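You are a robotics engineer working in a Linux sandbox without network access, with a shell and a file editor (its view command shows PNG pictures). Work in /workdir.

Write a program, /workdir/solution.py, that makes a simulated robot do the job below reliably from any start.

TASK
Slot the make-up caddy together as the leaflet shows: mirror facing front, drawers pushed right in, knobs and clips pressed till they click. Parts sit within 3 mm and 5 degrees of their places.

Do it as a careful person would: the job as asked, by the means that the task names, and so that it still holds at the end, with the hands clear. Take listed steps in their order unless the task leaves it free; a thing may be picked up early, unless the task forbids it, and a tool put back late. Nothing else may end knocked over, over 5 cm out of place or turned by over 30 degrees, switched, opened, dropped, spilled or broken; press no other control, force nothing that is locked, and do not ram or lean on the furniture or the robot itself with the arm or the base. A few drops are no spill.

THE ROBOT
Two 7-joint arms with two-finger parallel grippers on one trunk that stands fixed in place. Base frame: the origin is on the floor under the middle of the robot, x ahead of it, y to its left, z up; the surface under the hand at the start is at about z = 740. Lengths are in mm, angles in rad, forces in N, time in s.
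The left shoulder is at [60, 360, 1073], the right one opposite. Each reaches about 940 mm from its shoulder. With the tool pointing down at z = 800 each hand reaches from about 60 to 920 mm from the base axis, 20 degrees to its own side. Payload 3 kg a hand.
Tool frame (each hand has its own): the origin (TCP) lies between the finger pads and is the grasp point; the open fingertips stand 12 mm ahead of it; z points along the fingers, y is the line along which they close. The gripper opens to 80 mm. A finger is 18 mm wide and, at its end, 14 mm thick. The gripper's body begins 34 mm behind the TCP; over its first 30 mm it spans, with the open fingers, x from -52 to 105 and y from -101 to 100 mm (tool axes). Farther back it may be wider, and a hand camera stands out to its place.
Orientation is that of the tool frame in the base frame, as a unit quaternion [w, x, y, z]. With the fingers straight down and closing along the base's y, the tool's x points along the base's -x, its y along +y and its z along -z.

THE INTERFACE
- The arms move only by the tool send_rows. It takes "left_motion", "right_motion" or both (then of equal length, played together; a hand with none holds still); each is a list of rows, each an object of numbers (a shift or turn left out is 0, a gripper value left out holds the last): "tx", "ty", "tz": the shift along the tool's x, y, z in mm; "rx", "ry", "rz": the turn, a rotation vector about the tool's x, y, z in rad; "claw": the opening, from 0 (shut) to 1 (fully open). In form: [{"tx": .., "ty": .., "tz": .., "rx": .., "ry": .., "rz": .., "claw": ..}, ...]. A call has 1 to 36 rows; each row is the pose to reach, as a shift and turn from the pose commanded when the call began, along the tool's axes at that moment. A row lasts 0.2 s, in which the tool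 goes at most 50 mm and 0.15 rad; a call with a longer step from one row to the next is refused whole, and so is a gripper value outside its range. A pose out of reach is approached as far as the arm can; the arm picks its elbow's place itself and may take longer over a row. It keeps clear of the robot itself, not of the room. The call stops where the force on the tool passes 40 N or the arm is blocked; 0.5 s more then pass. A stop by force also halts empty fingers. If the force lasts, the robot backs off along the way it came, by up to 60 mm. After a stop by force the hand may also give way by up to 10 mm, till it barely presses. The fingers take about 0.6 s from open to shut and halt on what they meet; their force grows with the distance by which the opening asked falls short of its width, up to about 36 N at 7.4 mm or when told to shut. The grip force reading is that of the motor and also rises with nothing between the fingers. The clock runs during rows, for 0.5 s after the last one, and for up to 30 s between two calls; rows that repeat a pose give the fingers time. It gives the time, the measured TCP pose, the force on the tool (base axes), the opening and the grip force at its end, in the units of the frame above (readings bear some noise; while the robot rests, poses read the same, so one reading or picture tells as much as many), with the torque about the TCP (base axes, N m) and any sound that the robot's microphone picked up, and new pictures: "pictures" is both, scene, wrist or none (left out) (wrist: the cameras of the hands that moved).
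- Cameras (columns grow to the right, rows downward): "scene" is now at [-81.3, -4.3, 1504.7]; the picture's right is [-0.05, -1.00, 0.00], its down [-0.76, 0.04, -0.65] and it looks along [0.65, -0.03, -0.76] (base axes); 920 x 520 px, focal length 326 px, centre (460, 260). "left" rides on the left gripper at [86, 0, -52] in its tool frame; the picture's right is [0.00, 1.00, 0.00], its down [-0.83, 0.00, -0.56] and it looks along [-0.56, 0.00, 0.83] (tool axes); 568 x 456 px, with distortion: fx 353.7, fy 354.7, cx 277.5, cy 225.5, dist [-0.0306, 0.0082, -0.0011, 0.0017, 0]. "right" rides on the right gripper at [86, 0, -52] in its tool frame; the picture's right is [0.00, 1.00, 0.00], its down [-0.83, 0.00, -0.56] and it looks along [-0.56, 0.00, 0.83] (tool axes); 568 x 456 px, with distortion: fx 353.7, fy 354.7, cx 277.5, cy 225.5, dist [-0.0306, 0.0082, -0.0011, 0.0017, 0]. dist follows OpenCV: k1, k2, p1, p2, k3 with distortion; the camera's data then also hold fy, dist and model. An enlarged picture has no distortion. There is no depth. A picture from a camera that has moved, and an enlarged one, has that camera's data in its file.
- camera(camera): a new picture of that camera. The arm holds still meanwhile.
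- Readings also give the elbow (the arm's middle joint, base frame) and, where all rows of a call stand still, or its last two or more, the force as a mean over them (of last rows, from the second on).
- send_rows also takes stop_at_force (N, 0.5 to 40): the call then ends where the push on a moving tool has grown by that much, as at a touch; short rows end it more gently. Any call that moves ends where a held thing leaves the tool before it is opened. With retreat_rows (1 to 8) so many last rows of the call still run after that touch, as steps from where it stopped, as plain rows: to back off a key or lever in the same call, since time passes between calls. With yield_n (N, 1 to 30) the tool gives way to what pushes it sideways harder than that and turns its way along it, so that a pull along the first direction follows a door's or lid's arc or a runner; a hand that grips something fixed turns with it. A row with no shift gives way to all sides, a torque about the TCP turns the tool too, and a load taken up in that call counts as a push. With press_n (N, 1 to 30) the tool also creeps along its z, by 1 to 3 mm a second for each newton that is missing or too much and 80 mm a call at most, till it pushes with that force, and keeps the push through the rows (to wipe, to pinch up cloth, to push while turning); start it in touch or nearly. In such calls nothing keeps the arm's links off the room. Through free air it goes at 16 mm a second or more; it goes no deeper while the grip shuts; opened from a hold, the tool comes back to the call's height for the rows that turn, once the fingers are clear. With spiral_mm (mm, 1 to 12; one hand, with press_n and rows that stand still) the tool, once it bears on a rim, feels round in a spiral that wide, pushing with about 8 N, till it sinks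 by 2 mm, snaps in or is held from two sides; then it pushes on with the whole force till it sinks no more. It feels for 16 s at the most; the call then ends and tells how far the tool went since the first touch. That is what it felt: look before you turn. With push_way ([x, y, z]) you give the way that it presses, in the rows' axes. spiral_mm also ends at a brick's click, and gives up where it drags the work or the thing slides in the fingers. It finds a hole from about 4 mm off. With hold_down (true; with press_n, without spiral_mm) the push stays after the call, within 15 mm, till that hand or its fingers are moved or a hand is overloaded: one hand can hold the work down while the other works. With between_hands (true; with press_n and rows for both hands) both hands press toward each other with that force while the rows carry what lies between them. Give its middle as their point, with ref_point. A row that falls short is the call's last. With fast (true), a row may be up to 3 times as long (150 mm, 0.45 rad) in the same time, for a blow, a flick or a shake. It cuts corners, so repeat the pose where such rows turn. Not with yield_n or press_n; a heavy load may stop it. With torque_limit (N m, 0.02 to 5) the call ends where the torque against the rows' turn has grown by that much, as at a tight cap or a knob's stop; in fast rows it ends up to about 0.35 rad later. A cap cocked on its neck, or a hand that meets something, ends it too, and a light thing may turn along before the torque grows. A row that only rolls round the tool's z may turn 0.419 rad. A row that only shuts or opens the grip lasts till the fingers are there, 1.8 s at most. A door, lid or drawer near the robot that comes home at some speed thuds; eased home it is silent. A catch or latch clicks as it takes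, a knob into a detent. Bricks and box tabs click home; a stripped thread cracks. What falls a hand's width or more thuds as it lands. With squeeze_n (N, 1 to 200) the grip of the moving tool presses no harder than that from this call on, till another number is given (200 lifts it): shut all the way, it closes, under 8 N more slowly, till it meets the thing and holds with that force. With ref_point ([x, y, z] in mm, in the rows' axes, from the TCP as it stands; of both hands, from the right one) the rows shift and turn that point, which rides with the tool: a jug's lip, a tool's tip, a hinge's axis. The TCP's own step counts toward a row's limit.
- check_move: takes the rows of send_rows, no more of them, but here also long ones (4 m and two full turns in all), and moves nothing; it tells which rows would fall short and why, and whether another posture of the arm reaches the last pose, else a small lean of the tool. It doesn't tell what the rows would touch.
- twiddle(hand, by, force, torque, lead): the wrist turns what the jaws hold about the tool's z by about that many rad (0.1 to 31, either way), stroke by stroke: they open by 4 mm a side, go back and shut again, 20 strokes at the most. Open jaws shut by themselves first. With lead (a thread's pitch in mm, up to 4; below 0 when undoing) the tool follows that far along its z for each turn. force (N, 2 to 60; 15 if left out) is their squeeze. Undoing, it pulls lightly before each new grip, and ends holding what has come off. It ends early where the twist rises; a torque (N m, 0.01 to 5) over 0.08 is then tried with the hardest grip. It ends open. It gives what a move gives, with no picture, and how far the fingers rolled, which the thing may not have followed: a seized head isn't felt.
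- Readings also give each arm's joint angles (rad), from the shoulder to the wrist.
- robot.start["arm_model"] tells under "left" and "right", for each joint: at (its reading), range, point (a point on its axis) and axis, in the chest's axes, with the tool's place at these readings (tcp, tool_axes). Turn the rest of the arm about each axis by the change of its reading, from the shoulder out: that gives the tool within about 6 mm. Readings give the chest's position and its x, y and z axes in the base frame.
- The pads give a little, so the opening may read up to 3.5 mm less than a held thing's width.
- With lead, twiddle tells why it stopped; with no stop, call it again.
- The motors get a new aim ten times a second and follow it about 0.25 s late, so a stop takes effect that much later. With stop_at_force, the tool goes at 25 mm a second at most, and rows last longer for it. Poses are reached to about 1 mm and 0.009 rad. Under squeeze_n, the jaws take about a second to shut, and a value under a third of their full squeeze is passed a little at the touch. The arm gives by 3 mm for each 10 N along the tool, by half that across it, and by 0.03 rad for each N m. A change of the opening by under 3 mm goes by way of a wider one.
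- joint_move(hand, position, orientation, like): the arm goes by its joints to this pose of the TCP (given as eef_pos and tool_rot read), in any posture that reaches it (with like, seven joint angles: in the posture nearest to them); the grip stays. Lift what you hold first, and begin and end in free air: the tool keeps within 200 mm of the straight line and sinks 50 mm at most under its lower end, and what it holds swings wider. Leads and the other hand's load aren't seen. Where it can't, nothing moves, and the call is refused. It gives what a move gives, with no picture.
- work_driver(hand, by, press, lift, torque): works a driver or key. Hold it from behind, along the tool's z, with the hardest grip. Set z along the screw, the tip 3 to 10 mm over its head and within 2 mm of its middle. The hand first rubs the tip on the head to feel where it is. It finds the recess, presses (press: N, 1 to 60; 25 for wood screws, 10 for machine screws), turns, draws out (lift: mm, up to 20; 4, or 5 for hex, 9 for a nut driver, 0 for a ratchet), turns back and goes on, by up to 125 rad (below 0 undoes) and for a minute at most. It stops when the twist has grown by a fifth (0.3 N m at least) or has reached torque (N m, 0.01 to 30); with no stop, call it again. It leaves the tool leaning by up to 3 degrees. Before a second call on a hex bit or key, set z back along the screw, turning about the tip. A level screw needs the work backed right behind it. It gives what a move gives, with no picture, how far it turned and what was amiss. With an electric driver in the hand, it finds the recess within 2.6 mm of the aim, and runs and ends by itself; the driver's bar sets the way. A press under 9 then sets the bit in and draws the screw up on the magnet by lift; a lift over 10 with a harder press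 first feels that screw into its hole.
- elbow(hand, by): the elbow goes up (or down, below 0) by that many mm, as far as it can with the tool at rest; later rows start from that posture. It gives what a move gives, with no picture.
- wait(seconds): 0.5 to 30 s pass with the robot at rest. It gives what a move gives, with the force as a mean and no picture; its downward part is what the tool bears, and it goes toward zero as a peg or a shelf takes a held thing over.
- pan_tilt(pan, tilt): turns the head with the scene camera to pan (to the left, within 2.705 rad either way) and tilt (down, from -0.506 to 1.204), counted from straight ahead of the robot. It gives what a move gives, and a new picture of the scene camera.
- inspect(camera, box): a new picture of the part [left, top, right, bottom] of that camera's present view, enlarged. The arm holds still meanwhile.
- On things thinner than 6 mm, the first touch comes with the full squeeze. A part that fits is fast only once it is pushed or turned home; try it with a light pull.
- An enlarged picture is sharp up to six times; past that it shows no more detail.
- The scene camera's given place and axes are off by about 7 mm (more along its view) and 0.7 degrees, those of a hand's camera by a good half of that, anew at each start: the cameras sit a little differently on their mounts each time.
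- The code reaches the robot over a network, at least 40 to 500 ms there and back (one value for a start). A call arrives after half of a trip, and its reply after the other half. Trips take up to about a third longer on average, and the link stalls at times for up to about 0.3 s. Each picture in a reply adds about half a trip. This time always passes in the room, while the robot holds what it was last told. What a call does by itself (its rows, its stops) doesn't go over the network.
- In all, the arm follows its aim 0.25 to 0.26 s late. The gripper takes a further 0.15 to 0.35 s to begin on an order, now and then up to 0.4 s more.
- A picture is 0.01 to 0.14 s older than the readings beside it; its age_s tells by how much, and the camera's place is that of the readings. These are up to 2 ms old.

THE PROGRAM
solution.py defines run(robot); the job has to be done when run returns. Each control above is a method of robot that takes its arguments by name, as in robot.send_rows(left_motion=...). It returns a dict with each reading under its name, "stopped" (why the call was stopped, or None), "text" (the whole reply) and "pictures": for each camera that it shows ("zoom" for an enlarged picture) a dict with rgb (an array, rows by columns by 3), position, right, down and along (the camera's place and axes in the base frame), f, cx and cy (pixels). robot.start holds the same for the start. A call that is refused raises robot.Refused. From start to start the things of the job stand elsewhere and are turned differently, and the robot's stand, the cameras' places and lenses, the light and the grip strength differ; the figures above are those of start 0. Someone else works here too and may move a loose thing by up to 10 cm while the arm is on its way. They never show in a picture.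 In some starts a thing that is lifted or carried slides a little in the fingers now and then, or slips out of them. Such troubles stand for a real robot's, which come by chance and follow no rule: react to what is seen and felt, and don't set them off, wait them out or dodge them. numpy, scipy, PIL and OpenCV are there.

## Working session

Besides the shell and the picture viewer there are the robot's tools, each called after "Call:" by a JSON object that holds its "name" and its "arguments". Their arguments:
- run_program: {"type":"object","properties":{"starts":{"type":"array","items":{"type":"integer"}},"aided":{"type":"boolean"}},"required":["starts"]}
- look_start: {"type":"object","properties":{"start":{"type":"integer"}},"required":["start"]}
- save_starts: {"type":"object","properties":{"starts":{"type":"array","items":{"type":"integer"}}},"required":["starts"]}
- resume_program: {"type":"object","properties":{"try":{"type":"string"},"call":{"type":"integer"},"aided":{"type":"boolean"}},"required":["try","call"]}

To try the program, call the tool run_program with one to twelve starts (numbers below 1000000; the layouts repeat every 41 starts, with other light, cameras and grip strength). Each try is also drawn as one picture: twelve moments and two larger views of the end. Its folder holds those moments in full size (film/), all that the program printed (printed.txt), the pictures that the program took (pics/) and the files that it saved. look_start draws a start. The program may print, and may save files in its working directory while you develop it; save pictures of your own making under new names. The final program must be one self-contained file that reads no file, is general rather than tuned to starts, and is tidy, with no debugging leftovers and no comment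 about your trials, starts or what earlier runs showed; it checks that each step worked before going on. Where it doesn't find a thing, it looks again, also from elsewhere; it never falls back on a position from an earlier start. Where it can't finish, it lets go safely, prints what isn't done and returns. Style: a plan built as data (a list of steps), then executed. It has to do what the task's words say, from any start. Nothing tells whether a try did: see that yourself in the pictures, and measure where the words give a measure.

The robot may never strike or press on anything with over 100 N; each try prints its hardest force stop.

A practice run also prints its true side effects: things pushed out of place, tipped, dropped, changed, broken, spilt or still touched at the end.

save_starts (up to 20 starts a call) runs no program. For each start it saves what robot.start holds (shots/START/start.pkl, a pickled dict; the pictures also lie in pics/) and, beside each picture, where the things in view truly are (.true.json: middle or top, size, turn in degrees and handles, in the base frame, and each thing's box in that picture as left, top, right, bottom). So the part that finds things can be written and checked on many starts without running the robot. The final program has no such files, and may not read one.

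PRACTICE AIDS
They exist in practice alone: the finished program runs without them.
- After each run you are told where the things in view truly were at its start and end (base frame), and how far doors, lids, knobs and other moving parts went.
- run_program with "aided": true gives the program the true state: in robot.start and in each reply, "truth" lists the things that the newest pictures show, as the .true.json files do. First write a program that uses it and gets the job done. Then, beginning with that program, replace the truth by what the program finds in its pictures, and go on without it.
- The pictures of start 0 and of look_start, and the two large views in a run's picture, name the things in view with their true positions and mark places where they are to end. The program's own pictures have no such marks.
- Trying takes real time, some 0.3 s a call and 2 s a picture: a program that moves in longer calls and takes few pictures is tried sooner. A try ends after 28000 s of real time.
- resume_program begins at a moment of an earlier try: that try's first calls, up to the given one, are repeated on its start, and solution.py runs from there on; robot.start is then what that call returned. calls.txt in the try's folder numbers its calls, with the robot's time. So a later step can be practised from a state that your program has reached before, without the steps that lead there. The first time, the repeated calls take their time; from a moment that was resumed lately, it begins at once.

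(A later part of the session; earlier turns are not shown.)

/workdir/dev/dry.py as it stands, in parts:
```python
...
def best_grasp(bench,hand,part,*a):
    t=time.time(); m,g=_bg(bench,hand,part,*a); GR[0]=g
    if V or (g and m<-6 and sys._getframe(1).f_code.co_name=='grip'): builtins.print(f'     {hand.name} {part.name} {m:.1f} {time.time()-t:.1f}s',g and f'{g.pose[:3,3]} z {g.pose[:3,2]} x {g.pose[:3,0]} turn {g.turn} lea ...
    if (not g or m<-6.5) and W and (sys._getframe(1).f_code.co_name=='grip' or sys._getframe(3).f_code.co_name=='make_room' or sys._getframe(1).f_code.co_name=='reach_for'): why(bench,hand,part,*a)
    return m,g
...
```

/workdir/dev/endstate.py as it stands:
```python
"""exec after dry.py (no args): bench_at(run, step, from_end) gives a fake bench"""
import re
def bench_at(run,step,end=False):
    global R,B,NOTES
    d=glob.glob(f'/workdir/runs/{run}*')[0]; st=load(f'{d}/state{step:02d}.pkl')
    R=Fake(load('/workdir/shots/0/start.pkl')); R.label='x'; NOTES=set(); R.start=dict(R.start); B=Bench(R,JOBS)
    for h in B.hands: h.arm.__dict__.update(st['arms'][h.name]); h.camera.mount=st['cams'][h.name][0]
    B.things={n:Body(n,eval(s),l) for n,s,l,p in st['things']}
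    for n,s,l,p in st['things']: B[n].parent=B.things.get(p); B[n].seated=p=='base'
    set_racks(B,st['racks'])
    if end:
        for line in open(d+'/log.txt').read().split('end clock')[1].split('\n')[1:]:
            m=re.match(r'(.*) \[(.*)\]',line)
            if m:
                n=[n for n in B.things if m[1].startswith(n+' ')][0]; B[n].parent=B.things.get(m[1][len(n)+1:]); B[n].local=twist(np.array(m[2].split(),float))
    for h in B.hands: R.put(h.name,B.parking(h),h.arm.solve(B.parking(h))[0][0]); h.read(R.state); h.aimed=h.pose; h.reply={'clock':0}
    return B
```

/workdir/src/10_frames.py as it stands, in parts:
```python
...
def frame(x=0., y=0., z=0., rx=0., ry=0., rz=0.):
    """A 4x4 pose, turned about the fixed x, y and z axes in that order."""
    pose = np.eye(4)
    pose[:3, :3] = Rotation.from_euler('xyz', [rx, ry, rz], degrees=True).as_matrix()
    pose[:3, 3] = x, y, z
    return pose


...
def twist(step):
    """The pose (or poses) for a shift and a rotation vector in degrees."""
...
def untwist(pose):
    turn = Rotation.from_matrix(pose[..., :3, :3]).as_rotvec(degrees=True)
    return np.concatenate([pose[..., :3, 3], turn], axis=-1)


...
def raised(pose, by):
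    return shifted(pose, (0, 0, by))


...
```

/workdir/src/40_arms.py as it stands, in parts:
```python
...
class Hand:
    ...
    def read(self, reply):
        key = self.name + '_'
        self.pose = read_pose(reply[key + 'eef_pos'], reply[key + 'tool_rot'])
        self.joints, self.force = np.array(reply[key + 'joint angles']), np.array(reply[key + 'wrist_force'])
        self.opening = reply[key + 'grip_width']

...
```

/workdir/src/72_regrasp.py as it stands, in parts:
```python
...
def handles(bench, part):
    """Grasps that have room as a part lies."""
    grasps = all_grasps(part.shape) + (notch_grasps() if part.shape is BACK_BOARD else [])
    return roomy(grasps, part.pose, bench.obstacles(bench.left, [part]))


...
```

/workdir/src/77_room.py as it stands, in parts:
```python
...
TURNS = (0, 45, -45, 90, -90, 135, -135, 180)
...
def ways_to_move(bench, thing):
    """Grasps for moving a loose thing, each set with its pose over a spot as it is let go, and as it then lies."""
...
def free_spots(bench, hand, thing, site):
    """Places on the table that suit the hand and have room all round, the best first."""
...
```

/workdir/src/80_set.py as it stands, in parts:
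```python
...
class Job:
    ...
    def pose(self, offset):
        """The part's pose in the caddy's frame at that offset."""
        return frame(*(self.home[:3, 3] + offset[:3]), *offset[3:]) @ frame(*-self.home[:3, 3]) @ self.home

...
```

View /workdir/pics/a.png

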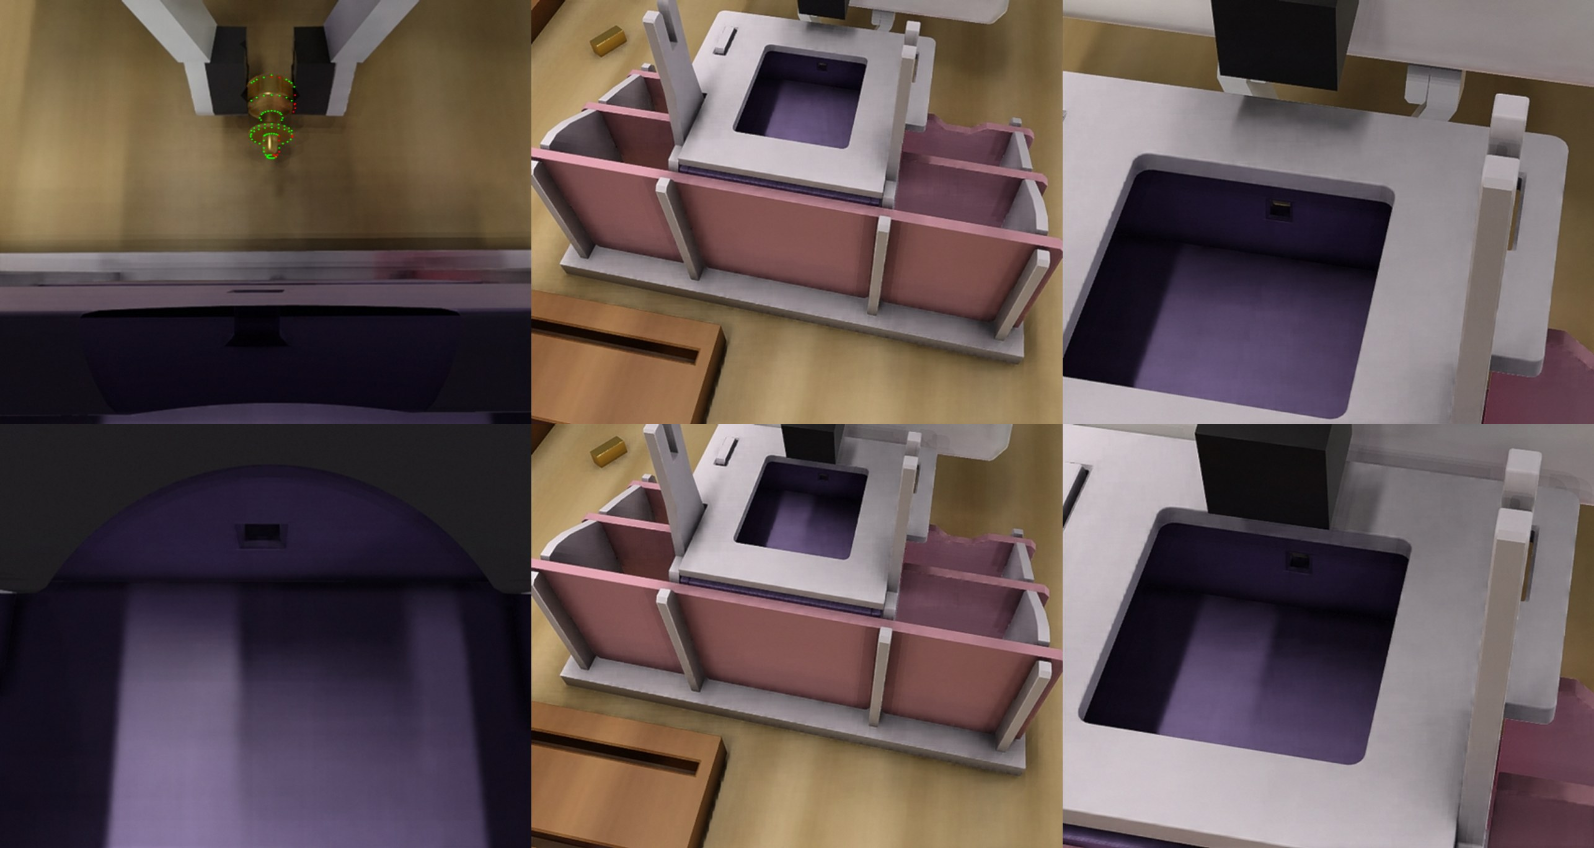

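```bash
cd /workdir; grep -v "^#" runs/034_start55/log.txt | sed -n '/== step 19/,/== step 20/p' | grep -v "grasp.*-inf\|posture" | sed 's/  */ /g' | cut -c1-150 | grep -v "^ grasp\|views 1 r" | head -120
```

```text
== step 19 upper knob calls 964 clock 1730 real 1804
 > make_room upper knob
 > set_aside upper knob upper knob
 f186 0.1s | upper knob [ 6.35 11.91 0.12 -0.01 0. 0.08] sup 0.39 n 108
 f188 4.6s seek upper knob views 3 r 27 q 0.81 [495.62 -72.31 756.14 127.29 127.26 -0. ]
TROUBLE there is no room to grip the upper knob
 > regroup
 f189 0.2s track base [-0.77 -0.19 0.28 -0.09 -0. -0.1 ] sup 0.85
 < regroup
== step 19 upper knob calls 994 clock 1803 real 1875
 > make_room upper knob
 > set_aside upper knob upper knob
 < set_aside 27s False
 < make_room 29s None
 > pick_up upper knob
 < pick_up 0s False
 > free_up upper knob
 > drag upper knob
 f191 4.6s seek upper knob views 3 r 27 q 0.81 [495.3 -72.16 756.14 162.13 78.19 -0.01]
 < drag 49s True
 < free_up 49s None
 > make_room upper knob
 > set_aside upper knob upper knob
 < set_aside 17s False
 < make_room 19s None
 > pick_up upper knob
 < pick_up 0s False
 > free_up upper knob
 > drag upper knob
 f193 3.7s seek upper knob views 3 r 27 q 0.81 [495.57 -72.15 756.14 151.71 96.87 -0. ]
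 < drag 42s True
 < free_up 42s None
 > make_room upper knob
 > set_aside upper knob upper knob
 < set_aside 17s False
 < make_room 19s None
 > pick_up upper knob
 < pick_up 0s False
 > free_up upper knob
 > drag upper knob
 f195 4.4s seek upper knob views 3 r 27 q 0.81 [495.6 -71.99 756.14 146.99 103.89 0. ]
 < drag 48s True
 < free_up 48s None
 > make_room upper knob
 > set_aside upper knob upper knob
 < set_aside 15s False
 < make_room 17s None
 > pick_up upper knob
 < pick_up 0s False
 > free_up upper knob
 > drag upper knob
 f197 7.2s seek upper knob views 3 r 27 q 0.80 [495.49 -72.02 756.14 111.97 140.93 -0. ]
 < drag 47s True
 < free_up 47s None
 > make_room upper knob
 > set_aside upper knob upper knob
 < set_aside 15s False
 < make_room 17s None
 > pick_up upper knob
 < pick_up 0s False
 > free_up upper knob
 > drag upper knob
 f199 3.0s seek upper knob views 3 r 27 q 0.80 [ 495.5 -71.87 756.14 -161.68 -79.13 -0. ]
 < drag 42s True
 < free_up 42s None
 > make_room upper knob
 > set_aside upper knob upper knob
 < set_aside 14s False
 < make_room 16s None
 > pick_up upper knob
 < pick_up 0s False
 > free_up upper knob
 > drag upper knob
 f201 3.7s seek upper knob views 3 r 27 q 0.76 [495.26 -71.9 756.14 114.03 139.27 0. ]
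 < drag 43s True
 < free_up 43s None
 > make_room upper knob
 > set_aside upper knob upper knob
 < set_aside 15s False
 < make_room 17s None
 > pick_up upper knob
 < pick_up 0s False
 > free_up upper knob
 > drag upper knob
 f203 3.8s seek upper knob views 3 r 27 q 0.77 [ 495.52 -71.67 756.14 -113.06 -140.06 -0. ]
 < drag 46s True
 < free_up 46s None
 > make_room upper knob
 > set_aside upper knob upper knob
 < set_aside 18s False
 < make_room 20s None
 > pick_up upper knob
 < pick_up 0s False
 > free_up upper knob
 > drag upper knob
 f205 5.0s seek upper knob views 3 r 27 q 0.78 [ 495.44 -71.95 756.14 -161.96 -78.55 -0.01]
 < drag 49s True
 < free_up 49s None
 > make_room upper knob
 > set_aside upper knob upper knob
 < set_aside 15s False
 < make_room 17s None
 > pick_up upper knob
 < pick_up 0s False
 > free_up upper knob
 > drag upper knob
 f207 5.8s seek upper knob views 3 r 27 q 0.82 [495.1 -71.77 756.14 149.29 100.55 0. ]
 < drag 47s True
 < free_up 47s None
 > make_room upper knob
 > set_aside upper knob upper knob
 < set_aside 16s False
 < make_room 18s None
 > pick_up upper knob
 < pick_up 0s False
 > free_up upper knob
 > drag upper knob
 f209 3.6s seek upper knob views 3 r 27 q 0.77 [495.06 -72.24 756.14 161.22 80.04 -0. ]
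 < drag 47s True
 < free_up 47s None
```

```bash
cd /workdir; sed -n '/== step 19/,/== step 20/p' runs/034_start55/log.txt | sed -n '/> drag/,/< drag/p' | head -42 | sed "s/ T \[[^]]*\]//; s/  */ /g" | cut -c1-230 | grep -v "joint n1"; echo; grep -v "^#" runs/034_start55/log.txt | sed -n '/== step 19/,/== step 20/p' | grep -v "grasp.*-inf\|posture" | sed 's/  */ /g' | cut -c1-150 | grep  "views 3\|TROUBLE" | awk 'NR%6==0'; grep -v "^#" runs/034_start55/log.txt | sed -n '/== step 24/,/^end/p' | grep -v "grasp.*-inf\|posture" | sed 's/  */ /g' | cut -c1-150 | grep -v "track" | head -60
```

```text
 > drag upper knob
 grasp 3.8s -inf left upper knob None
 grasp 1.6s -0.9 right upper knob [ -8.54 4.18 -15.96] z [ 0.56 -0.32 0.77] x [ 0.66 -0.38 -0.64] turn 0 lean 0
 grasp 1.3s -0.9 right upper knob [ -8.54 4.18 -15.96] z [ 0.56 -0.32 0.77] x [ 0.66 -0.38 -0.64] turn 0 lean 0
#999 1833.4 r send_ n1 [0 0 0] 0.0 -> [ 512.6 -102.8 818.2] F [-0.6 -0.2 0.6] w 0.3 
#1000 1835.0 r send_ n5 [ 0. 0. 40.] -> [499.6 -80.9 787. ] F [ 0. -0.2 0.4] w 0.3 
#1001 1839.6 r send_ n19 [-10.9 0. 13. ] {'stop_at_force': 2} -> [500. -80. 770.7] F [-0.7 0.5 1.2] w 0.3 STOP stopped in row 19 (right hand): force 
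#1002 1845.2 r send_ n25 [-89. -31.1 -74.3] {'press_n': 4, 'push_way': [-0.6406987879859116, -0.0014280136330365178, 0.7677910027152233]} -> [ 531.4 -195.3 755.1] F [-0.5 4. 3.2] w 0.3 
#1003 1846.6 r send_ n4 [ 6.4 0. -7.7] -> [ 531.2 -195.2 763. ] F [-1.2 -0.3 -0.4] w 0.3 
#1004 1848.1 r send_ n5 [ 0. 0. -60.] -> [ 549.7 -228.2 810. ] F [-0.4 -0.1 -0.1] w 0.3 
 f190 1.2s seek upper knob views 1 r 120 q 0.84 [ 494.47 -71.86 756.14 -70.31 -165.59 0.06]
#1010 1860.0 r send_ n1 [0 0 0] 1.0 -> [ 567.8 -110. 876.4] F [-0.4 0. 0. ] w 79.8 
#1012 1861.5 r send_ n3 [ -6.8 -0.4 -22.7] -> [ 567.8 -111.1 899.4] F [ 0.2 -0.3 0.1] w 79.8 
#1014 1865.4 r send_ n3 [ 6.6 -0. 22.8] -> [ 456.3 -144.9 876.4] F [ 0.2 -0.5 0.4] w 79.8 
#1016 1866.8 r send_ n3 [ -7. -0.2 -22.6] -> [ 456.9 -144.1 900.3] F [ 0.2 -0.4 -0.2] w 79.8 
 f191 4.6s seek upper knob views 3 r 27 q 0.81 [495.3 -72.16 756.14 162.13 78.19 -0.01]
 < drag 49s True
 > drag upper knob
 grasp 5.1s -inf left upper knob None
 grasp 1.3s -0.9 right upper knob [ -4.19 8.43 -15.96] z [ 0.24 -0.6 0.77] x [ 0.28 -0.71 -0.64] turn 0 lean 0
 grasp 1.1s -0.9 right upper knob [ -4.19 8.43 -15.96] z [ 0.24 -0.6 0.77] x [ 0.28 -0.71 -0.64] turn 0 lean 0
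#1019 1895.2 r send_ n4 [ 14.4 0.5 -41.2] -> [498. -69.3 944. ] F [-0.5 0.2 -0.7] w 79.8 
#1022 1901.1 r send_ n8 [-81.7 0. 97.4] -> [ 512.3 -103. 817.9] F [-0.6 -0.3 -0.4] w 79.8 
#1023 1902.7 r send_ n1 [0 0 0] 0.0 -> [ 512.5 -103. 818. ] F [-0.1 -0.4 1.3] w 0.0 
#1024 1904.2 r send_ n5 [-0. 0. 40.] -> [498.9 -79.1 788.2] F [-1.1 0.2 -1. ] w 0.0 
#1025 1908.6 r send_ n19 [-10.9 -0. 13. ] {'stop_at_force': 2} -> [499. -80.3 771.2] F [0.8 0.4 0. ] w 0.0 
#1026 1914.2 r send_ n25 [-87.8 -31.1 -75. ] {'press_n': 4, 'push_way': [-0.6439094926335516, 0.00019799861400965346, 0.7651016442884899]} -> [ 529.9 -195.7 755.1] F [-0.9 5. 4.2] w 0.0 
#1027 1915.6 r send_ n4 [ 6.5 0. -7.6] -> [ 529.2 -196.6 764. ] F [-0.6 0.5 0.6] w 0.0 
#1028 1916.9 r send_ n4 [ 0. -0. -60.] -> [ 548.8 -230.2 809.6] F [-0.7 -0.5 1.3] w 0.0 

 f197 7.2s seek upper knob views 3 r 27 q 0.80 [495.49 -72.02 756.14 111.97 140.93 -0. ]
 f209 3.6s seek upper knob views 3 r 27 q 0.77 [495.06 -72.24 756.14 161.22 80.04 -0. ]
 f220 5.4s seek upper knob views 3 r 27 q 0.75 [495.1 -71.38 756.14 162.47 77.49 -0. ]
TROUBLE the upper knob is not held as it has to be
 f243 3.2s seek upper knob views 3 r 27 q 0.79 [495.01 -71.26 756.14 110.94 141.74 0. ]
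 f254 3.5s seek upper knob views 3 r 27 q 0.76 [494.86 -70.46 756.14 147.71 102.87 0. ]
 f266 3.5s seek upper knob views 3 r 27 q 0.77 [494.66 -69.87 756.14 151.91 96.55 0. ]
 f277 3.6s seek upper knob views 3 r 27 q 0.76 [ 494.4 -70.1 756.14 -146.75 -104.23 -0. ]
 f289 3.3s seek upper knob views 3 r 27 q 0.76 [494.34 -69.7 756.14 108.87 143.34 -0. ]
 f300 3.9s seek upper knob views 3 r 27 q 0.77 [494.22 -68.98 756.14 148.71 101.41 0. ]
 f312 5.5s seek upper knob views 3 r 27 q 0.72 [494.09 -68.82 756.14 107.5 144.37 0. ]
 f323 3.7s seek upper knob views 3 r 27 q 0.74 [ 493.35 -67.52 756.14 -139.31 -113.99 -0. ]
 f334 3.2s seek upper knob views 3 r 27 q 0.74 [493.46 -66.79 756.14 109.15 143.12 0. ]
TROUBLE the upper knob lies where the fingers do not get at it
== step 24 look it over calls 2953 clock 7543 real 7455
 PLACED right post wall [-0.27 0.28 -0.55 -0.05 -0.12 -0.04] [0.78 0.14]
 PLACED left post wall [-0.38 0. -0.51 -0.07 0.25 0.07] [0.53 0.27]
 PLACED right side wall [-0.17 -0.06 -0.28 -0.05 -0.02 -0.07] [0.34 0.08]
 PLACED left side wall [-0.54 0.48 -0.45 0.33 0.2 0.11] [0.66 0.4 ]
 PLACED back board [ 0.03 0.18 -0.71 -0.06 -0.22 -0.07] [0.76 0.23]
 PLACED right pocket front [-0.06 -0.04 -0.34 0.09 -0.05 0.4 ] [0.35 0.41]
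 PLACED left pocket front [-0.11 -0.12 -1.4 -0.42 -0.49 -0.24] [1.42 0.69]
 PLACED right divider [-0.1 -0.08 -0.36 -0.13 -0.06 0.28] [0.38 0.31]
 PLACED left divider [ 0.32 0.58 -1.55 0.16 -0.56 -0.29] [1.63 0.65]
 PLACED shelf [ 0.13 -0.03 0. 0. 0.01 -0.53] [0.13 0.54]
 PLACED window board [-0.06 -0.26 0.16 0.18 -0.08 0.29] [0.31 0.34]
 PLACED lower drawer [-0.52 0.75 -0.57 -0.02 0.31 0.27] [1.04 0.42]
 PLACED upper drawer [ 0.05 -0.55 -0.93 -1.14 -0.41 0.04] [0.96 1.21]
 PLACED lower knob [-0.14 -1.39 -0.51 0.46 -0. -0.15] [1.5 0.48]
 PLACED upper knob [493.77 -11.77 688.26 82.28 43.12 43. ] [843.02 102.36]
 PLACED mirror [ 0.31 -0. 0.29 0.04 -0.11 0.11] [0.38 0.16]
 PLACED right clip [-0.37 0.37 0.29 0.01 -0.36 0.2 ] [0.62 0.41]
 PLACED left clip [ 0.08 0.28 -0.53 0.02 -0.1 0.7 ] [0.6 0.71]
 PLACED cup [-0.63 -2.32 -0.31 -1.01 0.35 0.41] [1.51 1.14]
 > make_room upper knob
 > set_aside upper knob upper knob
 < set_aside 16s False
 < make_room 17s None
 > pick_up upper knob
 < pick_up 0s False
 > free_up upper knob
 > drag upper knob
 grasp 6.6s -5.7 right upper knob [ -4.69 6.91 -15.96] z [ 0.27 -0.58 0.77] x [ 0.33 -0.69 -0.64] turn 0 lean 0
 grasp 5.9s -5.7 right upper knob [ -4.69 6.91 -15.96] z [ 0.27 -0.58 0.77] x [ 0.33 -0.69 -0.64] turn 0 lean 0
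 f398 1.1s seek upper knob views 1 r 120 q 0.84 [492.62 -66.92 756.14 179.27 15.42 -0.06]
 f399 4.0s seek upper knob views 3 r 27 q 0.75 [ 493.38 -67.06 755.67 -176.48 -14.79 -0.6 ]
 < drag 71s True
 < free_up 71s None
 > make_room upper knob
 > set_aside upper knob upper knob
 grasp 0.4s -7.4 right upper knob [ 0. 8.22 16.66] z [-0. -0.91 -0.41] x [ 0. 0.41 -0.91] turn 90 lean 0
 grasp 0.3s -10.5 right upper knob [ 0. 8.86 14.56] z [-0. -0.98 -0.17] x [ 0. -0.17 0.98] turn 90 lean 0
 grasp 0.4s -6.7 right upper knob [ 0. 8.22 16.66] z [-0. -0.91 -0.41] x [ 0. 0.41 -0.91] turn 90 lean 0
 grasp 2.0s -1.8 right upper knob [ 0. 5.66 -5.16] z [-0. -0.71 0.71] x [-0. -0.71 -0.71] turn 0 lean 0
 f400 0.1s | upper knob [ 0.6 -0.29 -0.02 -0.01 0.01 0.54] sup 0.97 n 74
 f401 3.5s seek upper knob views 3 r 27 q 0.75 [ 464.7 -353.77 746.64 -99.63 40.03 103.15]
 < set_aside 94s True
 grasp 0.6s -6.7 right upper knob [ 0. 8.22 16.66] z [-0. -0.91 -0.41] x [ 0. 0.41 -0.91] turn 90 lean 0
 < make_room 96s right
 grasp 0.5s -6.7 right upper knob [ 0. 8.22 16.66] z [-0. -0.91 -0.41] x [ 0. 0.41 -0.91] turn 90 lean 0
 f402 0.2s | upper knob [-0.23 -0.19 -0.03 -0.01 -0.01 0.53] sup 0.88 n 83
 sight: mates off [-0.99 0.15 -0.13] in hand [-0.22 0.06 0.39 0. 0.19 -0.06]
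 sight: mates off [-1.08 0.13 -0.19] in hand [-0.51 -0.33 -0.25 0.18 0.42 -0.22]
 grasp 0.3s -2.7 left back board [ 0. 13.76 74. ] z [-0. -0.87 -0.5 ] x [-0. -0.5 0.87] turn 0 lean 0
 PLACED upper knob [ 0.87 0.44 0.33 -0.01 -0.21 -0.43] [1. 0.48]
end clock 7811 real 7802 calls 3067 rss 432 cpu 2990
```

```bash
cd /workdir; sed -n '/== step 14/,/== step 18/p' runs/034_start55/log.txt | sed "s/ T \[[^]]*\]//; s/  */ /g; s/{'stop_at_force': \([0-9.]*\)}/<\1>/" | cut -c1-160 | grep -v "joint n1.*w [0-9.]* *$\|grasp.*-inf\|posture\|n1 \[0 0 0\] 1.0" | sed -n '/PLACED shelf/,$p' | sed -n '1p;/DEV DROP/,$p' | head -150
```

```text
 PLACED shelf [ 0.29 -35.67 0.6 0.02 -0.08 0.11] [35.67 0.14]
DEV DROP lower drawer from [ 491. -280. 911.]
TROUBLE dev drop
 > regroup
#639 1140.1 l send_ n7 [ 0.1 -0.1 -29.8] <8> -> [448.7 107.2 982. ] F [0.3 0. 0.2] w 80.0 
#640 1142.3 r send_ n8 [ -0.4 0.4 -30.2] <8> -> [ 512. -314. 971.4] F [ 0.1 0.6 -0.3] w 79.5 
#644 1150.0 r send_ n5 [ -0.2 -0.4 -75. ] -> [ 340.3 -391.1 1216. ] F [0.1 0. 0.2] w 79.5 
#647 1156.8 r send_ n15 [ 0.3 -0.9 264.4] -> [404.3 -98.1 950.9] F [ 0.2 -1. 0.4] w 79.5 
 f134 0.2s track base [ 0.24 0.47 0.08 -0.07 0.02 -0.07] sup 0.86
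 f135 1.2s seek lower drawer views 1 r 200 q 0.99 [ 598.89 -287.91 739.7 -0.11 0.32 122.55]
 f136 4.7s seek lower drawer views 3 r 55 q 0.90 [ 598.66 -287.77 740.12 0.01 0.03 122.65]
 mark lower drawer 0.82 [ 598.66 -287.77 740.12 0.01 0.03 122.65]
 f137 0.2s | upper drawer [-2.04 0.83 -0.03 0.08 0.03 0.4 ] sup 0.94 n 439
 < regroup
== step 16 lower drawer calls 660 clock 1178 real 1244
 grasp 0.1s -0.5 right lower drawer [ 43.25 -27. 33. ] z [ 0. 0.5 -0.87] x [0. 0.87 0.5 ] turn 0 lean 0
 > make_room lower drawer
 grasp 0.1s -0.5 right lower drawer [ 43.25 -27. 33. ] z [ 0. 0.5 -0.87] x [0. 0.87 0.5 ] turn 0 lean 0
 < make_room 0s right
 grasp 0.1s -0.5 right lower drawer [ 43.25 -27. 33. ] z [ 0. 0.5 -0.87] x [0. 0.87 0.5 ] turn 0 lean 0
#663 1184.1 r send_ n1 [0 0 0] 0.625 -> [ 627.5 -217.5 833.8] F [ 0.1 -0.2 -0.5] w 49.5 
 f138 0.2s | lower drawer [ 0.27 0.68 0.05 -0.22 0.05 -0.07] sup 0.90 n 423
#665 1185.6 r send_ n1 [0 0 0] 0.19375 -> [ 627.6 -217.6 833.9] F [ 0.6 1.2 -0.1] w 15.6 
#666 1187.2 r send_ n5 [-0.7 0.5 47.8] -> [ 608.1 -229.9 792.9] F [ 0.1 -0.2 -0.1] w 15.6 
#667 1189.1 r send_ n7 [ 0. -0. 22.] <6> -> [ 598. -235.6 773.3] F [0.4 0.5 0. ] w 15.6 
#668 1190.5 r send_ n1 [0 0 0] 0.0 -> [ 598.1 -235.5 773.4] F [-0.9 0.1 0.1] w 3.3 
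#669 1192.9 r send_ n9 [ 14.1 -0.1 -24.2] <12> -> [ 598. -235.9 800.6] F [-0.5 -0.1 -1.4] w 3.3 
#670 1195.5 r send_ n9 [ 72.6 -0.1 -124.4] -> [ 598.9 -235.9 945.3] F [ 0.3 0.4 -0.1] w 3.3 
#673 1201.1 r send_ n8 [-64.7 -0.1 111.8] -> [ 529.3 -222.6 815.5] F [-0.2 -0.1 -0.6] w 3.3 
 f139 0.1s track base [ 0.07 0.21 -0.23 0.04 0.01 -0.08] sup 0.86
 f140 0.1s track lower drawer [ 0.18 -0.13 0.42 0.18 -0.12 0.38] sup 0.96
 sight: mates off [-0.15 0.09 -0.08] in hand [-0.17 -0.14 0.99 0.18 -0.3 0.42]
#678 1208.3 r send_ n9 [-5.4 -0.2 30.6] <6> -> [ 529.8 -220.8 810.5] F [-0.8 0.6 0.9] w 3.3 STOP stopped in row 4 (right hand): force 
 f141 0.1s track base [-0.06 -0.12 -0.1 -0.05 0.05 0.05] sup 0.87
 f142 0.1s track lower drawer [ 0.1 -0.15 -0.43 0.58 0.01 0.45] sup 0.93
 sight: mates off [-0.11 0.07 -0.11] in hand [-0.19 -0.19 0.76 0.65 -0.33 0.5 ]
#681 1211.4 r send_ n8 [-4. -0.6 25.2] -> [ 532.8 -211.8 803.7] F [ 0.2 -0.4 4.3] w 3.8 STOP stopped in row 8 (right hand): the force on the tool passed its lim
#682 1213.1 r send_ n6 [-7.9 -3.6 15. ] -> [ 533.8 -211.7 803.5] F [-0.7 0.6 6.3] w 3.8 STOP stopped in row 6 (right hand): the force on the tool passed its lim
#683 1214.8 r send_ n6 [-7.9 -4.6 14.8] -> [ 534.8 -211.9 800.6] F [ 0.3 0. -0.9] w 3.8 STOP stopped in row 6 (right hand): the force on the tool passed its lim
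#684 1216.3 r send_ n5 [-6.4 -5.5 12.3] -> [ 529.7 -212. 788.3] F [-0.9 0.9 1.2] w 3.8 
#685 1224.1 r send_ n36 [58.8 0.1 34.4] <8> -> [ 529.2 -143.7 788.9] F [ 0.2 -0.8 1.8] w 3.8 
#686 1225.3 r send_ n3 [3.4 0. 2. ] <8> -> [ 529. -139.6 788.5] F [-0.2 -1.4 0.9] w 3.8 
#687 1226.5 r send_ n1 [0 0 0] 0.19375 -> [ 529. -139.6 788.5] F [-0.3 -0.2 0. ] w 15.8 
#688 1228.4 r send_ n7 [ -0. 0. -25.] -> [ 528.4 -152.1 809.8] F [-0.3 -0.3 -0.1] w 15.8 
#689 1229.8 r send_ n4 [ 0. 0. -45.] -> [ 528.5 -174.5 849.7] F [ 0.3 -0.4 -0.4] w 15.8 
 f143 1.2s track base [ 0.32 2.46 0.62 -0.04 -0.03 -0.12] sup 0.27
TROUBLE the caddy is not where it was
 > regroup
#694 1236.6 l send_ n8 [ -0.4 0.4 -30.3] <8> -> [ 652.3 -108.9 1040.9] F [ 0.9 -0.2 -0.7] w 80.0 
#695 1238.8 r send_ n8 [ 1.6 -0.1 -31.9] <8> -> [ 528.6 -189.1 877.6] F [0.1 0.2 0.2] w 80.1 
#701 1249.9 r send_ n5 [ 0.2 0.1 -75. ] -> [ 340.4 -390. 1214.2] F [0. 0.2 0.9] w 80.1 
#704 1258.0 r send_ n15 [ 0.3 -0.9 263.7] -> [404.2 -96.1 952.3] F [-0.2 -0.1 0.1] w 80.1 
 f144 0.6s track base [-0.17 -0.31 -0.42 0.02 -0. 0.2 ] sup 0.28
 f145 3.0s seek base views 1 r 200 q 0.81 [486.48 -3.49 750.96 -0.06 0.14 0.39]
#708 1264.8 r send_ n5 [ 0.2 -0.3 -75. ] -> [ 340.3 -390.8 1215.3] F [0.2 0.1 0.5] w 80.1 
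#710 1270.0 r send_ n11 [-64.4 -1. 187.8] -> [ 457.9 9.3 1016.2] F [-0.9 0.1 0. ] w 80.1 
 f146 6.4s seek base views 3 r 91 q 0.42 [485.69 -3.77 751.86 -0. -0.05 0.32]
 f147 5.0s seek base views 3 r 91 q 0.50 [486.13 -4.08 751.91 0.01 -0.03 0.35]
 < regroup
== step 16 lower drawer calls 726 clock 1300 real 1389
#727 1307.2 r send_ n3 [-10.3 -0. -37.2] -> [392.9 149.7 991. ] F [ 1.2 0. -0.6] w 80.1 
#730 1314.1 r send_ n4 [ 0.1 -0.2 59.5] -> [ 478.9 -110.5 930.3] F [-1. -0.2 0.6] w 80.1 
 f148 0.2s track base [-0.11 0.45 -0.1 -0.04 0.1 -0.03] sup 0.81
 f149 0.5s track lower drawer [-0.13 0.5 -0.2 0.37 0.61 0.52] sup 0.43
 PLACED lower drawer [ -0.88 -41.1 2.64 0.6 0.71 0.43] [inf inf]
TROUBLE the lower drawer does not sit right
 > regroup
#735 1319.9 l send_ n7 [ -0.1 0. -29.9] <8> -> [ 399.5 93. 1041.2] F [ 0. -0.1 0.3] w 80.0 
#736 1321.9 r send_ n7 [ 0.5 -0.6 -29.9] <8> -> [ 478.6 -110.8 960.1] F [0. 0.7 0.3] w 80.1 
#738 1327.5 r send_ n14 [ -0.1 2.2 -254.6] -> [ 477.4 -111. 1214.7] F [ 0.1 -0.4 0.2] w 80.1 
#740 1330.9 r send_ n5 [ 0. 0. 75.] -> [ 340.5 -390.2 1140.4] F [-0.9 -0.4 0.1] w 80.1 
#741 1332.8 r send_ n5 [ -0.5 -0.2 -75. ] -> [ 342. -389.9 1214.3] F [-0.3 -0.3 -0.3] w 80.1 
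#744 1341.8 r send_ n15 [ 0.3 -0.9 264.4] -> [405.7 -36.4 950.9] F [-0.2 0.9 0.1] w 80.1 
 f150 0.1s track base [-0.1 0.2 -0.34 -0.03 -0.06 0.06] sup 0.84
 f151 1.0s seek lower drawer views 1 r 200 q 0.89 [ 485.71 -117.56 739.75 0.16 0.01 0.42]
#748 1347.6 r send_ n5 [ 0.3 -0.4 -75. ] -> [ 340.5 -390.3 1215. ] F [-0.9 0.5 -0.3] w 80.1 
#750 1353.5 r send_ n15 [-84.4 -1.3 246.2] -> [ 482.9 -127.2 954.4] F [ 0.2 -0.1 0.5] w 80.1 
 f152 3.6s seek lower drawer views 3 r 55 q 0.90 [ 485.45 -117.65 740.15 0.03 -0.01 0.38]
 mark lower drawer 0.39 [ 485.45 -117.65 740.15 0.03 -0.01 0.38]
 f153 0.3s | lower drawer [-1.63 -1.01 -1.15 -0.18 0.53 0.37] sup 0.91 n 308
 f154 0.2s | lower drawer [-0.07 -0.39 -0.03 -0.11 0.16 0.01] sup 0.84 n 458
 mark lower drawer 0.76 [ 485.33 -118.08 740.11 -0.08 0.15 0.4 ]
 < regroup
== step 16 lower drawer calls 760 clock 1369 real 1451
 grasp 0.1s -0.5 right lower drawer [ 43.25 -27. 33. ] z [ 0. 0.5 -0.87] x [0. 0.87 0.5 ] turn 0 lean 0
 > make_room lower drawer
 grasp 0.1s -0.5 right lower drawer [ 43.25 -27. 33. ] z [ 0. 0.5 -0.87] x [0. 0.87 0.5 ] turn 0 lean 0
 < make_room 0s right
 grasp 0.1s -0.5 right lower drawer [ 43.25 -27. 33. ] z [ 0. 0.5 -0.87] x [0. 0.87 0.5 ] turn 0 lean 0
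#763 1376.1 r send_ n1 [0 0 0] 0.625 -> [ 529.6 -178.9 833.4] F [ 0.1 0.8 -0.5] w 50.0 
 f155 0.2s | lower drawer [ 0.49 -0.34 -0.09 0.16 0.25 -0.1 ] sup 0.98 n 423
#765 1377.5 r send_ n1 [0 0 0] 0.19375 -> [ 529.6 -178.9 833.4] F [ 0. -0.3 -0.6] w 16.0 
#766 1379.3 r send_ n6 [-0.6 0.6 48.1] -> [ 529.6 -155.9 792.5] F [-0.2 -0.6 1.3] w 16.0 
#767 1381.3 r send_ n7 [ 0. -0. 22.] <6> -> [ 529.4 -144.9 772.7] F [ 0.2 0.3 -0.2] w 16.0 
#768 1382.5 r send_ n1 [0 0 0] 0.0 -> [ 529.6 -144.4 772.9] F [0.1 0.1 0.2] w 3.7 
#769 1384.9 r send_ n9 [ 14.1 -0.1 -24.2] <12> -> [ 528.6 -144.7 800.5] F [ 0.2 -0.4 -0.2] w 3.7 
#770 1387.5 r send_ n9 [ 72.6 -1.4 -124.6] -> [ 527.8 -144.3 945. ] F [ 1. -0.7 -0.3] w 3.7 
#772 1390.5 r send_ n8 [-65.2 0.1 112.5] -> [ 529.8 -161.6 816.9] F [-0.9 0. -0.3] w 3.7 
 f156 0.1s track base [-0.75 -0.17 -0.54 -0.01 0.03 -0.13] sup 0.88
 f157 0.1s track lower drawer [ 0.02 -0.35 -0.55 -0.06 -0.08 0.26] sup 0.88
 sight: mates off [-0.5 -0.05 -0.14] in hand [-0.76 -0.53 -0.33 0.05 -0.33 0.3 ]
#778 1400.2 r send_ n9 [-5.3 -0.7 30.9] <6> -> [ 529.5 -148.7 786.5] F [-0.2 -0.9 -0.6] w 3.7 
 f158 0.1s track base [ 0.01 -0.19 -0.38 -0.03 0.02 0.09] sup 0.87
 f159 0.1s track lower drawer [-0.05 -0.2 -0.46 -0.02 0.24 0.19] sup 0.92
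 sight: mates off [-0.47 -0.09 0.02] in hand [-1.02 -0.25 -0.5 0.08 -0.12 0.21]
#781 1402.0 r send_ n2 [ 0.3 -0.1 -0.1] -> [ 528.9 -148.7 786.2] F [-0.1 -0.8 -0.4] w 3.7 
#782 1403.0 r send_ n2 [-0.3 0.2 0.1] -> [ 528.8 -148.7 786.1] F [ 0.3 -0.1 -0.9] w 3.7 
#783 1404.0 r send_ n2 [-0.3 0.3 0. ] -> [ 529.8 -149.8 784.8] F [-0.6 -0.2 -1.3] w 3.7 
#784 1405.0 r send_ n2 [ 0.5 -0.2 -0.3] -> [ 529.7 -149.6 785.7] F [-0.4 -0.4 -0.6] w 3.7 
#785 1412.8 r send_ n36 [60.6 0.2 35.1] <8> -> [529. -78.8 785.7] F [-0.1 0.5 -0.7] w 3.7 
#786 1413.7 r send_ n2 [1.7 0. 1. ] <8> -> [529.1 -77.5 785.7] F [ 0.4 -0.3 -1.1] w 3.7 
#787 1414.9 r send_ n1 [0 0 0] 0.19375 -> [529.1 -77.6 785.7] F [-0.3 -0.1 -0.2] w 15.5 
#788 1416.7 r send_ n6 [ -0. 0. -25.] -> [529.6 -90.2 807.5] F [ 0.2 -0.6 0.7] w 15.5 
#789 1418.0 r send_ n4 [ -0. 0. -45.] -> [ 529.2 -111.8 847.1] F [-0.2 -0.1 -0.5] w 15.5 
 f160 0.2s track base [-0.03 0.08 -0.43 0.06 0.04 -0.02] sup 0.82
 f161 0.1s track lower drawer [ 0.03 0.28 -0.59 0.67 0.24 -0.05] sup 0.87
 PLACED lower drawer [ -0.58 -42.27 0.28 0.43 0.38 0.16] [42.41 0.6 ]
 > push_home right lower drawer
 grasp 0.1s -0.7 right lower drawer [ -0. -59.96 32.36] z [ 0. 0.77 -0.64] x [0. 0.64 0.77] turn 0 lean 0
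#795 1425.3 r send_ n1 [0 0 0] 0.0 -> [ 486.7 -157.5 809.6] F [ 0.6 1.1 -0.7] w 0.0 
#796 1426.8 r send_ n5 [ 0. 0. 40.] -> [ 486. -126.3 784.5] F [-0.2 -0.2 0.3] w 0.0 
#797 1433.4 r send_ n30 [35.8 0.2 43.4] <8> -> [486.1 -71. 783.6] F [ 0.2 -0.6 0.1] w 0.0 
#798 1434.8 r send_ n4 [-6.8 0.4 -7.8] -> [486.2 -80.7 783.3] F [-0.6 -0.6 -0.1] w 0.0 
#799 1436.2 r send_ n4 [ 0. -0. -60.] -> [ 485.9 -127.5 822.1] F [-0.7 -0.3 -0.6] w 0.0 
 < push_home 15s None
 f162 1.5s track base [ 0.71 2.7 -0.07 -0.04 0.02 -0.03] sup 0.77
 f163 0.1s track lower drawer [ 0.09 0.52 0.14 -0.37 -0.4 -0.22] sup 0.94
 PLACED lower drawer [-0.36 0.4 0.42 0.06 -0.02 -0.06] [0.68 0.08]
== step 17 upper drawer calls 803 clock 1439 real 1516
 > make_room upper drawer
 > set_aside upper drawer upper drawer
 grasp 0.1s -2.6 right upper drawer [ 43.25 -27. 33. ] z [ 0. 0.34 -0.94] x [-0. -0.94 -0.34] turn 0 lean 0
 grasp 0.1s -0.6 right upper drawer [43.25 0. 31. ] z [-0. -0.34 -0.94] x [-0. -0.94 0.34] turn 0 lean 0
#804 1443.1 r send_ n5 [ 60.4 -1.6 -49.9] -> [ 486.3 -128.8 900.1] F [-0.2 -0.3 0.3] w 79.8 
#807 1448.2 r send_ n5 [-21.6 -0.1 59.4] -> [ 500.5 -330.4 836.1] F [-0.3 0.5 0.2] w 79.8 
#808 1449.4 r send_ n1 [0 0 0] 0.625 -> [ 500.5 -330.4 836.2] F [ 0.2 -0.1 0.5] w 50.1 
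 f164 0.2s | upper drawer [ 1. -0.29 0.17 0.14 -0. -0.94] sup 0.80 n 454
#810 1450.9 r send_ n1 [0 0 0] 0.19375 -> [ 500.5 -330.4 836.2] F [0.6 0. 0.5] w 15.9 
#811 1452.4 r send_ n5 [-0.2 -0.6 47.9] -> [ 485. -333.1 792.3] F [-0.6 0.3 -0.4] w 15.9 
#812 1454.4 r send_ n7 [ 0. 0. 22.] <6> -> [ 477. -332.9 770.7] F [-1.2 0.9 -0.1] w 15.9 
#813 1455.6 r send_ n1 [0 0 0] 0.0 -> [ 477. -332.9 770.6] F [ 0.2 -0.3 0.6] w 3.8 
#814 1458.0 r send_ n9 [ 9.6 0.1 -26.3] <12> -> [ 477.9 -331.6 798.3] F [-0.1 -0.1 -0.3] w 3.8 
#815 1460.1 r send_ n7 [ 34. 1.6 -95. ] -> [ 478.8 -331.5 899.3] F [ 0.3 0.4 -0.8] w 3.8 
#817 1463.4 r send_ n6 [-30.8 -0.2 83.8] -> [ 482.2 -387.5 811.4] F [ 0.2 0.2 -0.7] w 3.8 
#818 1464.6 r send_ n3 [-8.6 -0. 23.5] -> [ 482.1 -387.7 785.9] F [ 1.3 0.5 -0.5] w 3.8 
#819 1467.0 r send_ n9 [-5.2 -0. 14.1] <4> -> [ 484.2 -388.2 770.7] F [-0.1 0.3 1.1] w 3.8 
#820 1468.1 r send_ n1 [0 0 0] 0.19375 -> [ 484.2 -388.3 770.6] F [-0.7 0. 0.2] w 15.6 
#821 1469.9 r send_ n6 [ -0. -0. -25.] -> [ 489.2 -381. 794.4] F [-0.4 -0.2 -0.5] w 15.6 
#822 1471.3 r send_ n4 [ 0. 0. -45.] -> [ 498.6 -368.1 837.3] F [-0.4 0.6 0.4] w 15.6 
 f165 4.0s seek upper drawer views 3 r 55 q 0.94 [ 451.05 -360.18 740.14 0.01 0.04 -39.88]
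```

```bash
cd /workdir; for f in dev/t30.py dev/t31.py dev/t32.py dev/t33.py; do echo "--- $f"; head -c 900 $f; echo; done
cat > dev/t41.py <<'E'
exec(open('/workdir/dev/dry.py').read()); exec(open('/workdir/dev/endstate.py').read())
P=builtins.print
b=bench_at('034_start55',19); k=b['upper knob']; k.local=twist([495.62,-72.31,756.14,127.29,127.26,0]); P(untwist(b['base'].pose))
for grasps,*poses in ways_to_move(b,k):
    for h in b.hands:
        m,g=best_grasp(b,h,k,grasps,[k.pose]); P(len(grasps),h.name,m,g and (g.pose[:3,3],g.pose[:3,2],g.turn,g.cost))
        if g: P([round(best_grasp(b,h,k,grasps,[raised(s@frame(rz=t)@poses[0],40),s@frame(rz=t)@poses[0]])[0],1) for s in free_spots(b,h,k,b['base'].pose) for t in TURNS])
P(len(handles(b,k)))
E
python dev/t41.py
```

```text
--- dev/t30.py
import sys
src=open('/workdir/dev/lev.py').read().split("if __name__")[0]
exec(src)
import re
for lg in sorted(glob.glob(f'/workdir/runs/{sys.argv[1]}*/log.txt')):
    d0=lg[:-8]; lines=open(lg).read().split('\n')
    for i,l in enumerate(lines):
        m=re.match(r'  (f\d+) .*track (\w+ clip|cup|mirror|\w+ drawer) .* sup ([\d.]+)',l)
        if not m or 'sight: mates' not in lines[i+1]: continue
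        views,sc,d=loadfit(f'{d0}/{m.group(1)}.pkl')
        part=sc[m.group(2)]; _,spread,anchor=d['guesses'][0]; scene=[b for b in sc.values() if b]
        s=track([part],spread,(4,1,4,1,4,1),views,scene,anchor)
        L=part.local; cs=[]
        for P in (L,L@part.shape.flip):
            part.local=P; cs.append([None if c is None else round(float(c),2) for c in (mark_contrast(v,part,scene) for v in views)])
        part.local=L
        print(d0.split('/')[-1],m.group(1),m.group(2),f'{s:.2
--- dev/t31.py
import sys
sys.argv=['x']
exec(open('/workdir/dev/dry.py').read())
import builtins
for n in (24,):
    begin(n)
    site=choose_site(B,movable=MOVABLE); B['base'].pose=site
    for j in JOBS: B[j.part].parent=B['base']; B[j.part].local=j.home
    job=B.jobs['cup']; cup=B['cup']
    why(B,B.left,cup,job.grasps,[cup.pose])
    cup.local=frame(3,0)@job.home
    why(B,B.left,cup,grips([(-7,0,100.5),(-12,0,102)],(-25,-35,-17),38,turns=(0,180)),[cup.pose])
    for name,gr in (
        ('b',grips([(-7,0,100.5),(-12,0,102),(-17,0,103)],(-25,-35,-17,-45),38,turns=(0,180))),
        ('c',grips([(-7,0,100.5),(-13,0,103)],(-25,-35,-17,-45),38,turns=(0,180))),
        ):
        builtins.print(n,name)
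        for y in (-2,0,2):
            row=[]
            for x in (-6,-4,-2,0,2,4,6):
                cup.local=frame(x,y)@job.home
                m,g=_bg(B,B.left,cup,gr,[cup.pose,B['base'].pose@job.
--- dev/t32.py
src=open('/workdir/dev/lev.py').read().split("if __name__")[0]
exec(src)
rows=[]
for f in ('027_start18/f173','027_start18/f175','027_start18/f184','032_start41/f169','032_start41/f173'):
    views,sc,d=loadfit(f'/workdir/runs/{f}.pkl'); row=[]
    for v in views:
        for x in (-48.5,48.5):
            p=v.project(place(sc['base'].pose,(x,20,163)))[0]
            im=cv2.getRectSubPix(np.ascontiguousarray(v.rgb[...,::-1]),(70,70),tuple(map(float,p)))[::-1,::-1]
            row.append(cv2.resize(np.clip(im*1.4,0,255).astype(np.uint8),None,fx=4,fy=4,interpolation=cv2.INTER_CUBIC))
    rows.append(np.hstack(row))
cv2.imwrite('/workdir/pics/a.png',np.vstack(rows))

--- dev/t33.py
src=open('/workdir/dev/lev.py').read().split("if __name__")[0]
exec(src)
rows=[]
for f in ('032_start24/f152','032_start24/f154'):
    views,sc,d=loadfit(f'/workdir/runs/{f}.pkl'); row=[]
    base=sc['base']; dr=sc['lower drawer']; H=base.pose@frame(0,-5.5,0); scene=[b for b in sc.values() if b]
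    print(untwist(inv(H)@dr.pose)); 
    for vs in ([views[0]],[views[1]],[views[2]],views):
        dr.pose=H; g=Guess([dr],IN_PLACE,H); refine([g],vs,scene); print('   ',g.step,g.support,g.seen)
    dr.pose=H
    rows.append(np.hstack([cv2.resize(overlay(v,[dr],scene,1.5),(640,514)) for v in views]))
cv2.imwrite('/workdir/pics/a.png',np.vstack(rows))

[486.46   7.13 751.97   0.13  -0.01   0.04]
144 left -inf None
144 right -inf None
360 left -inf None
360 right -inf None
1
```

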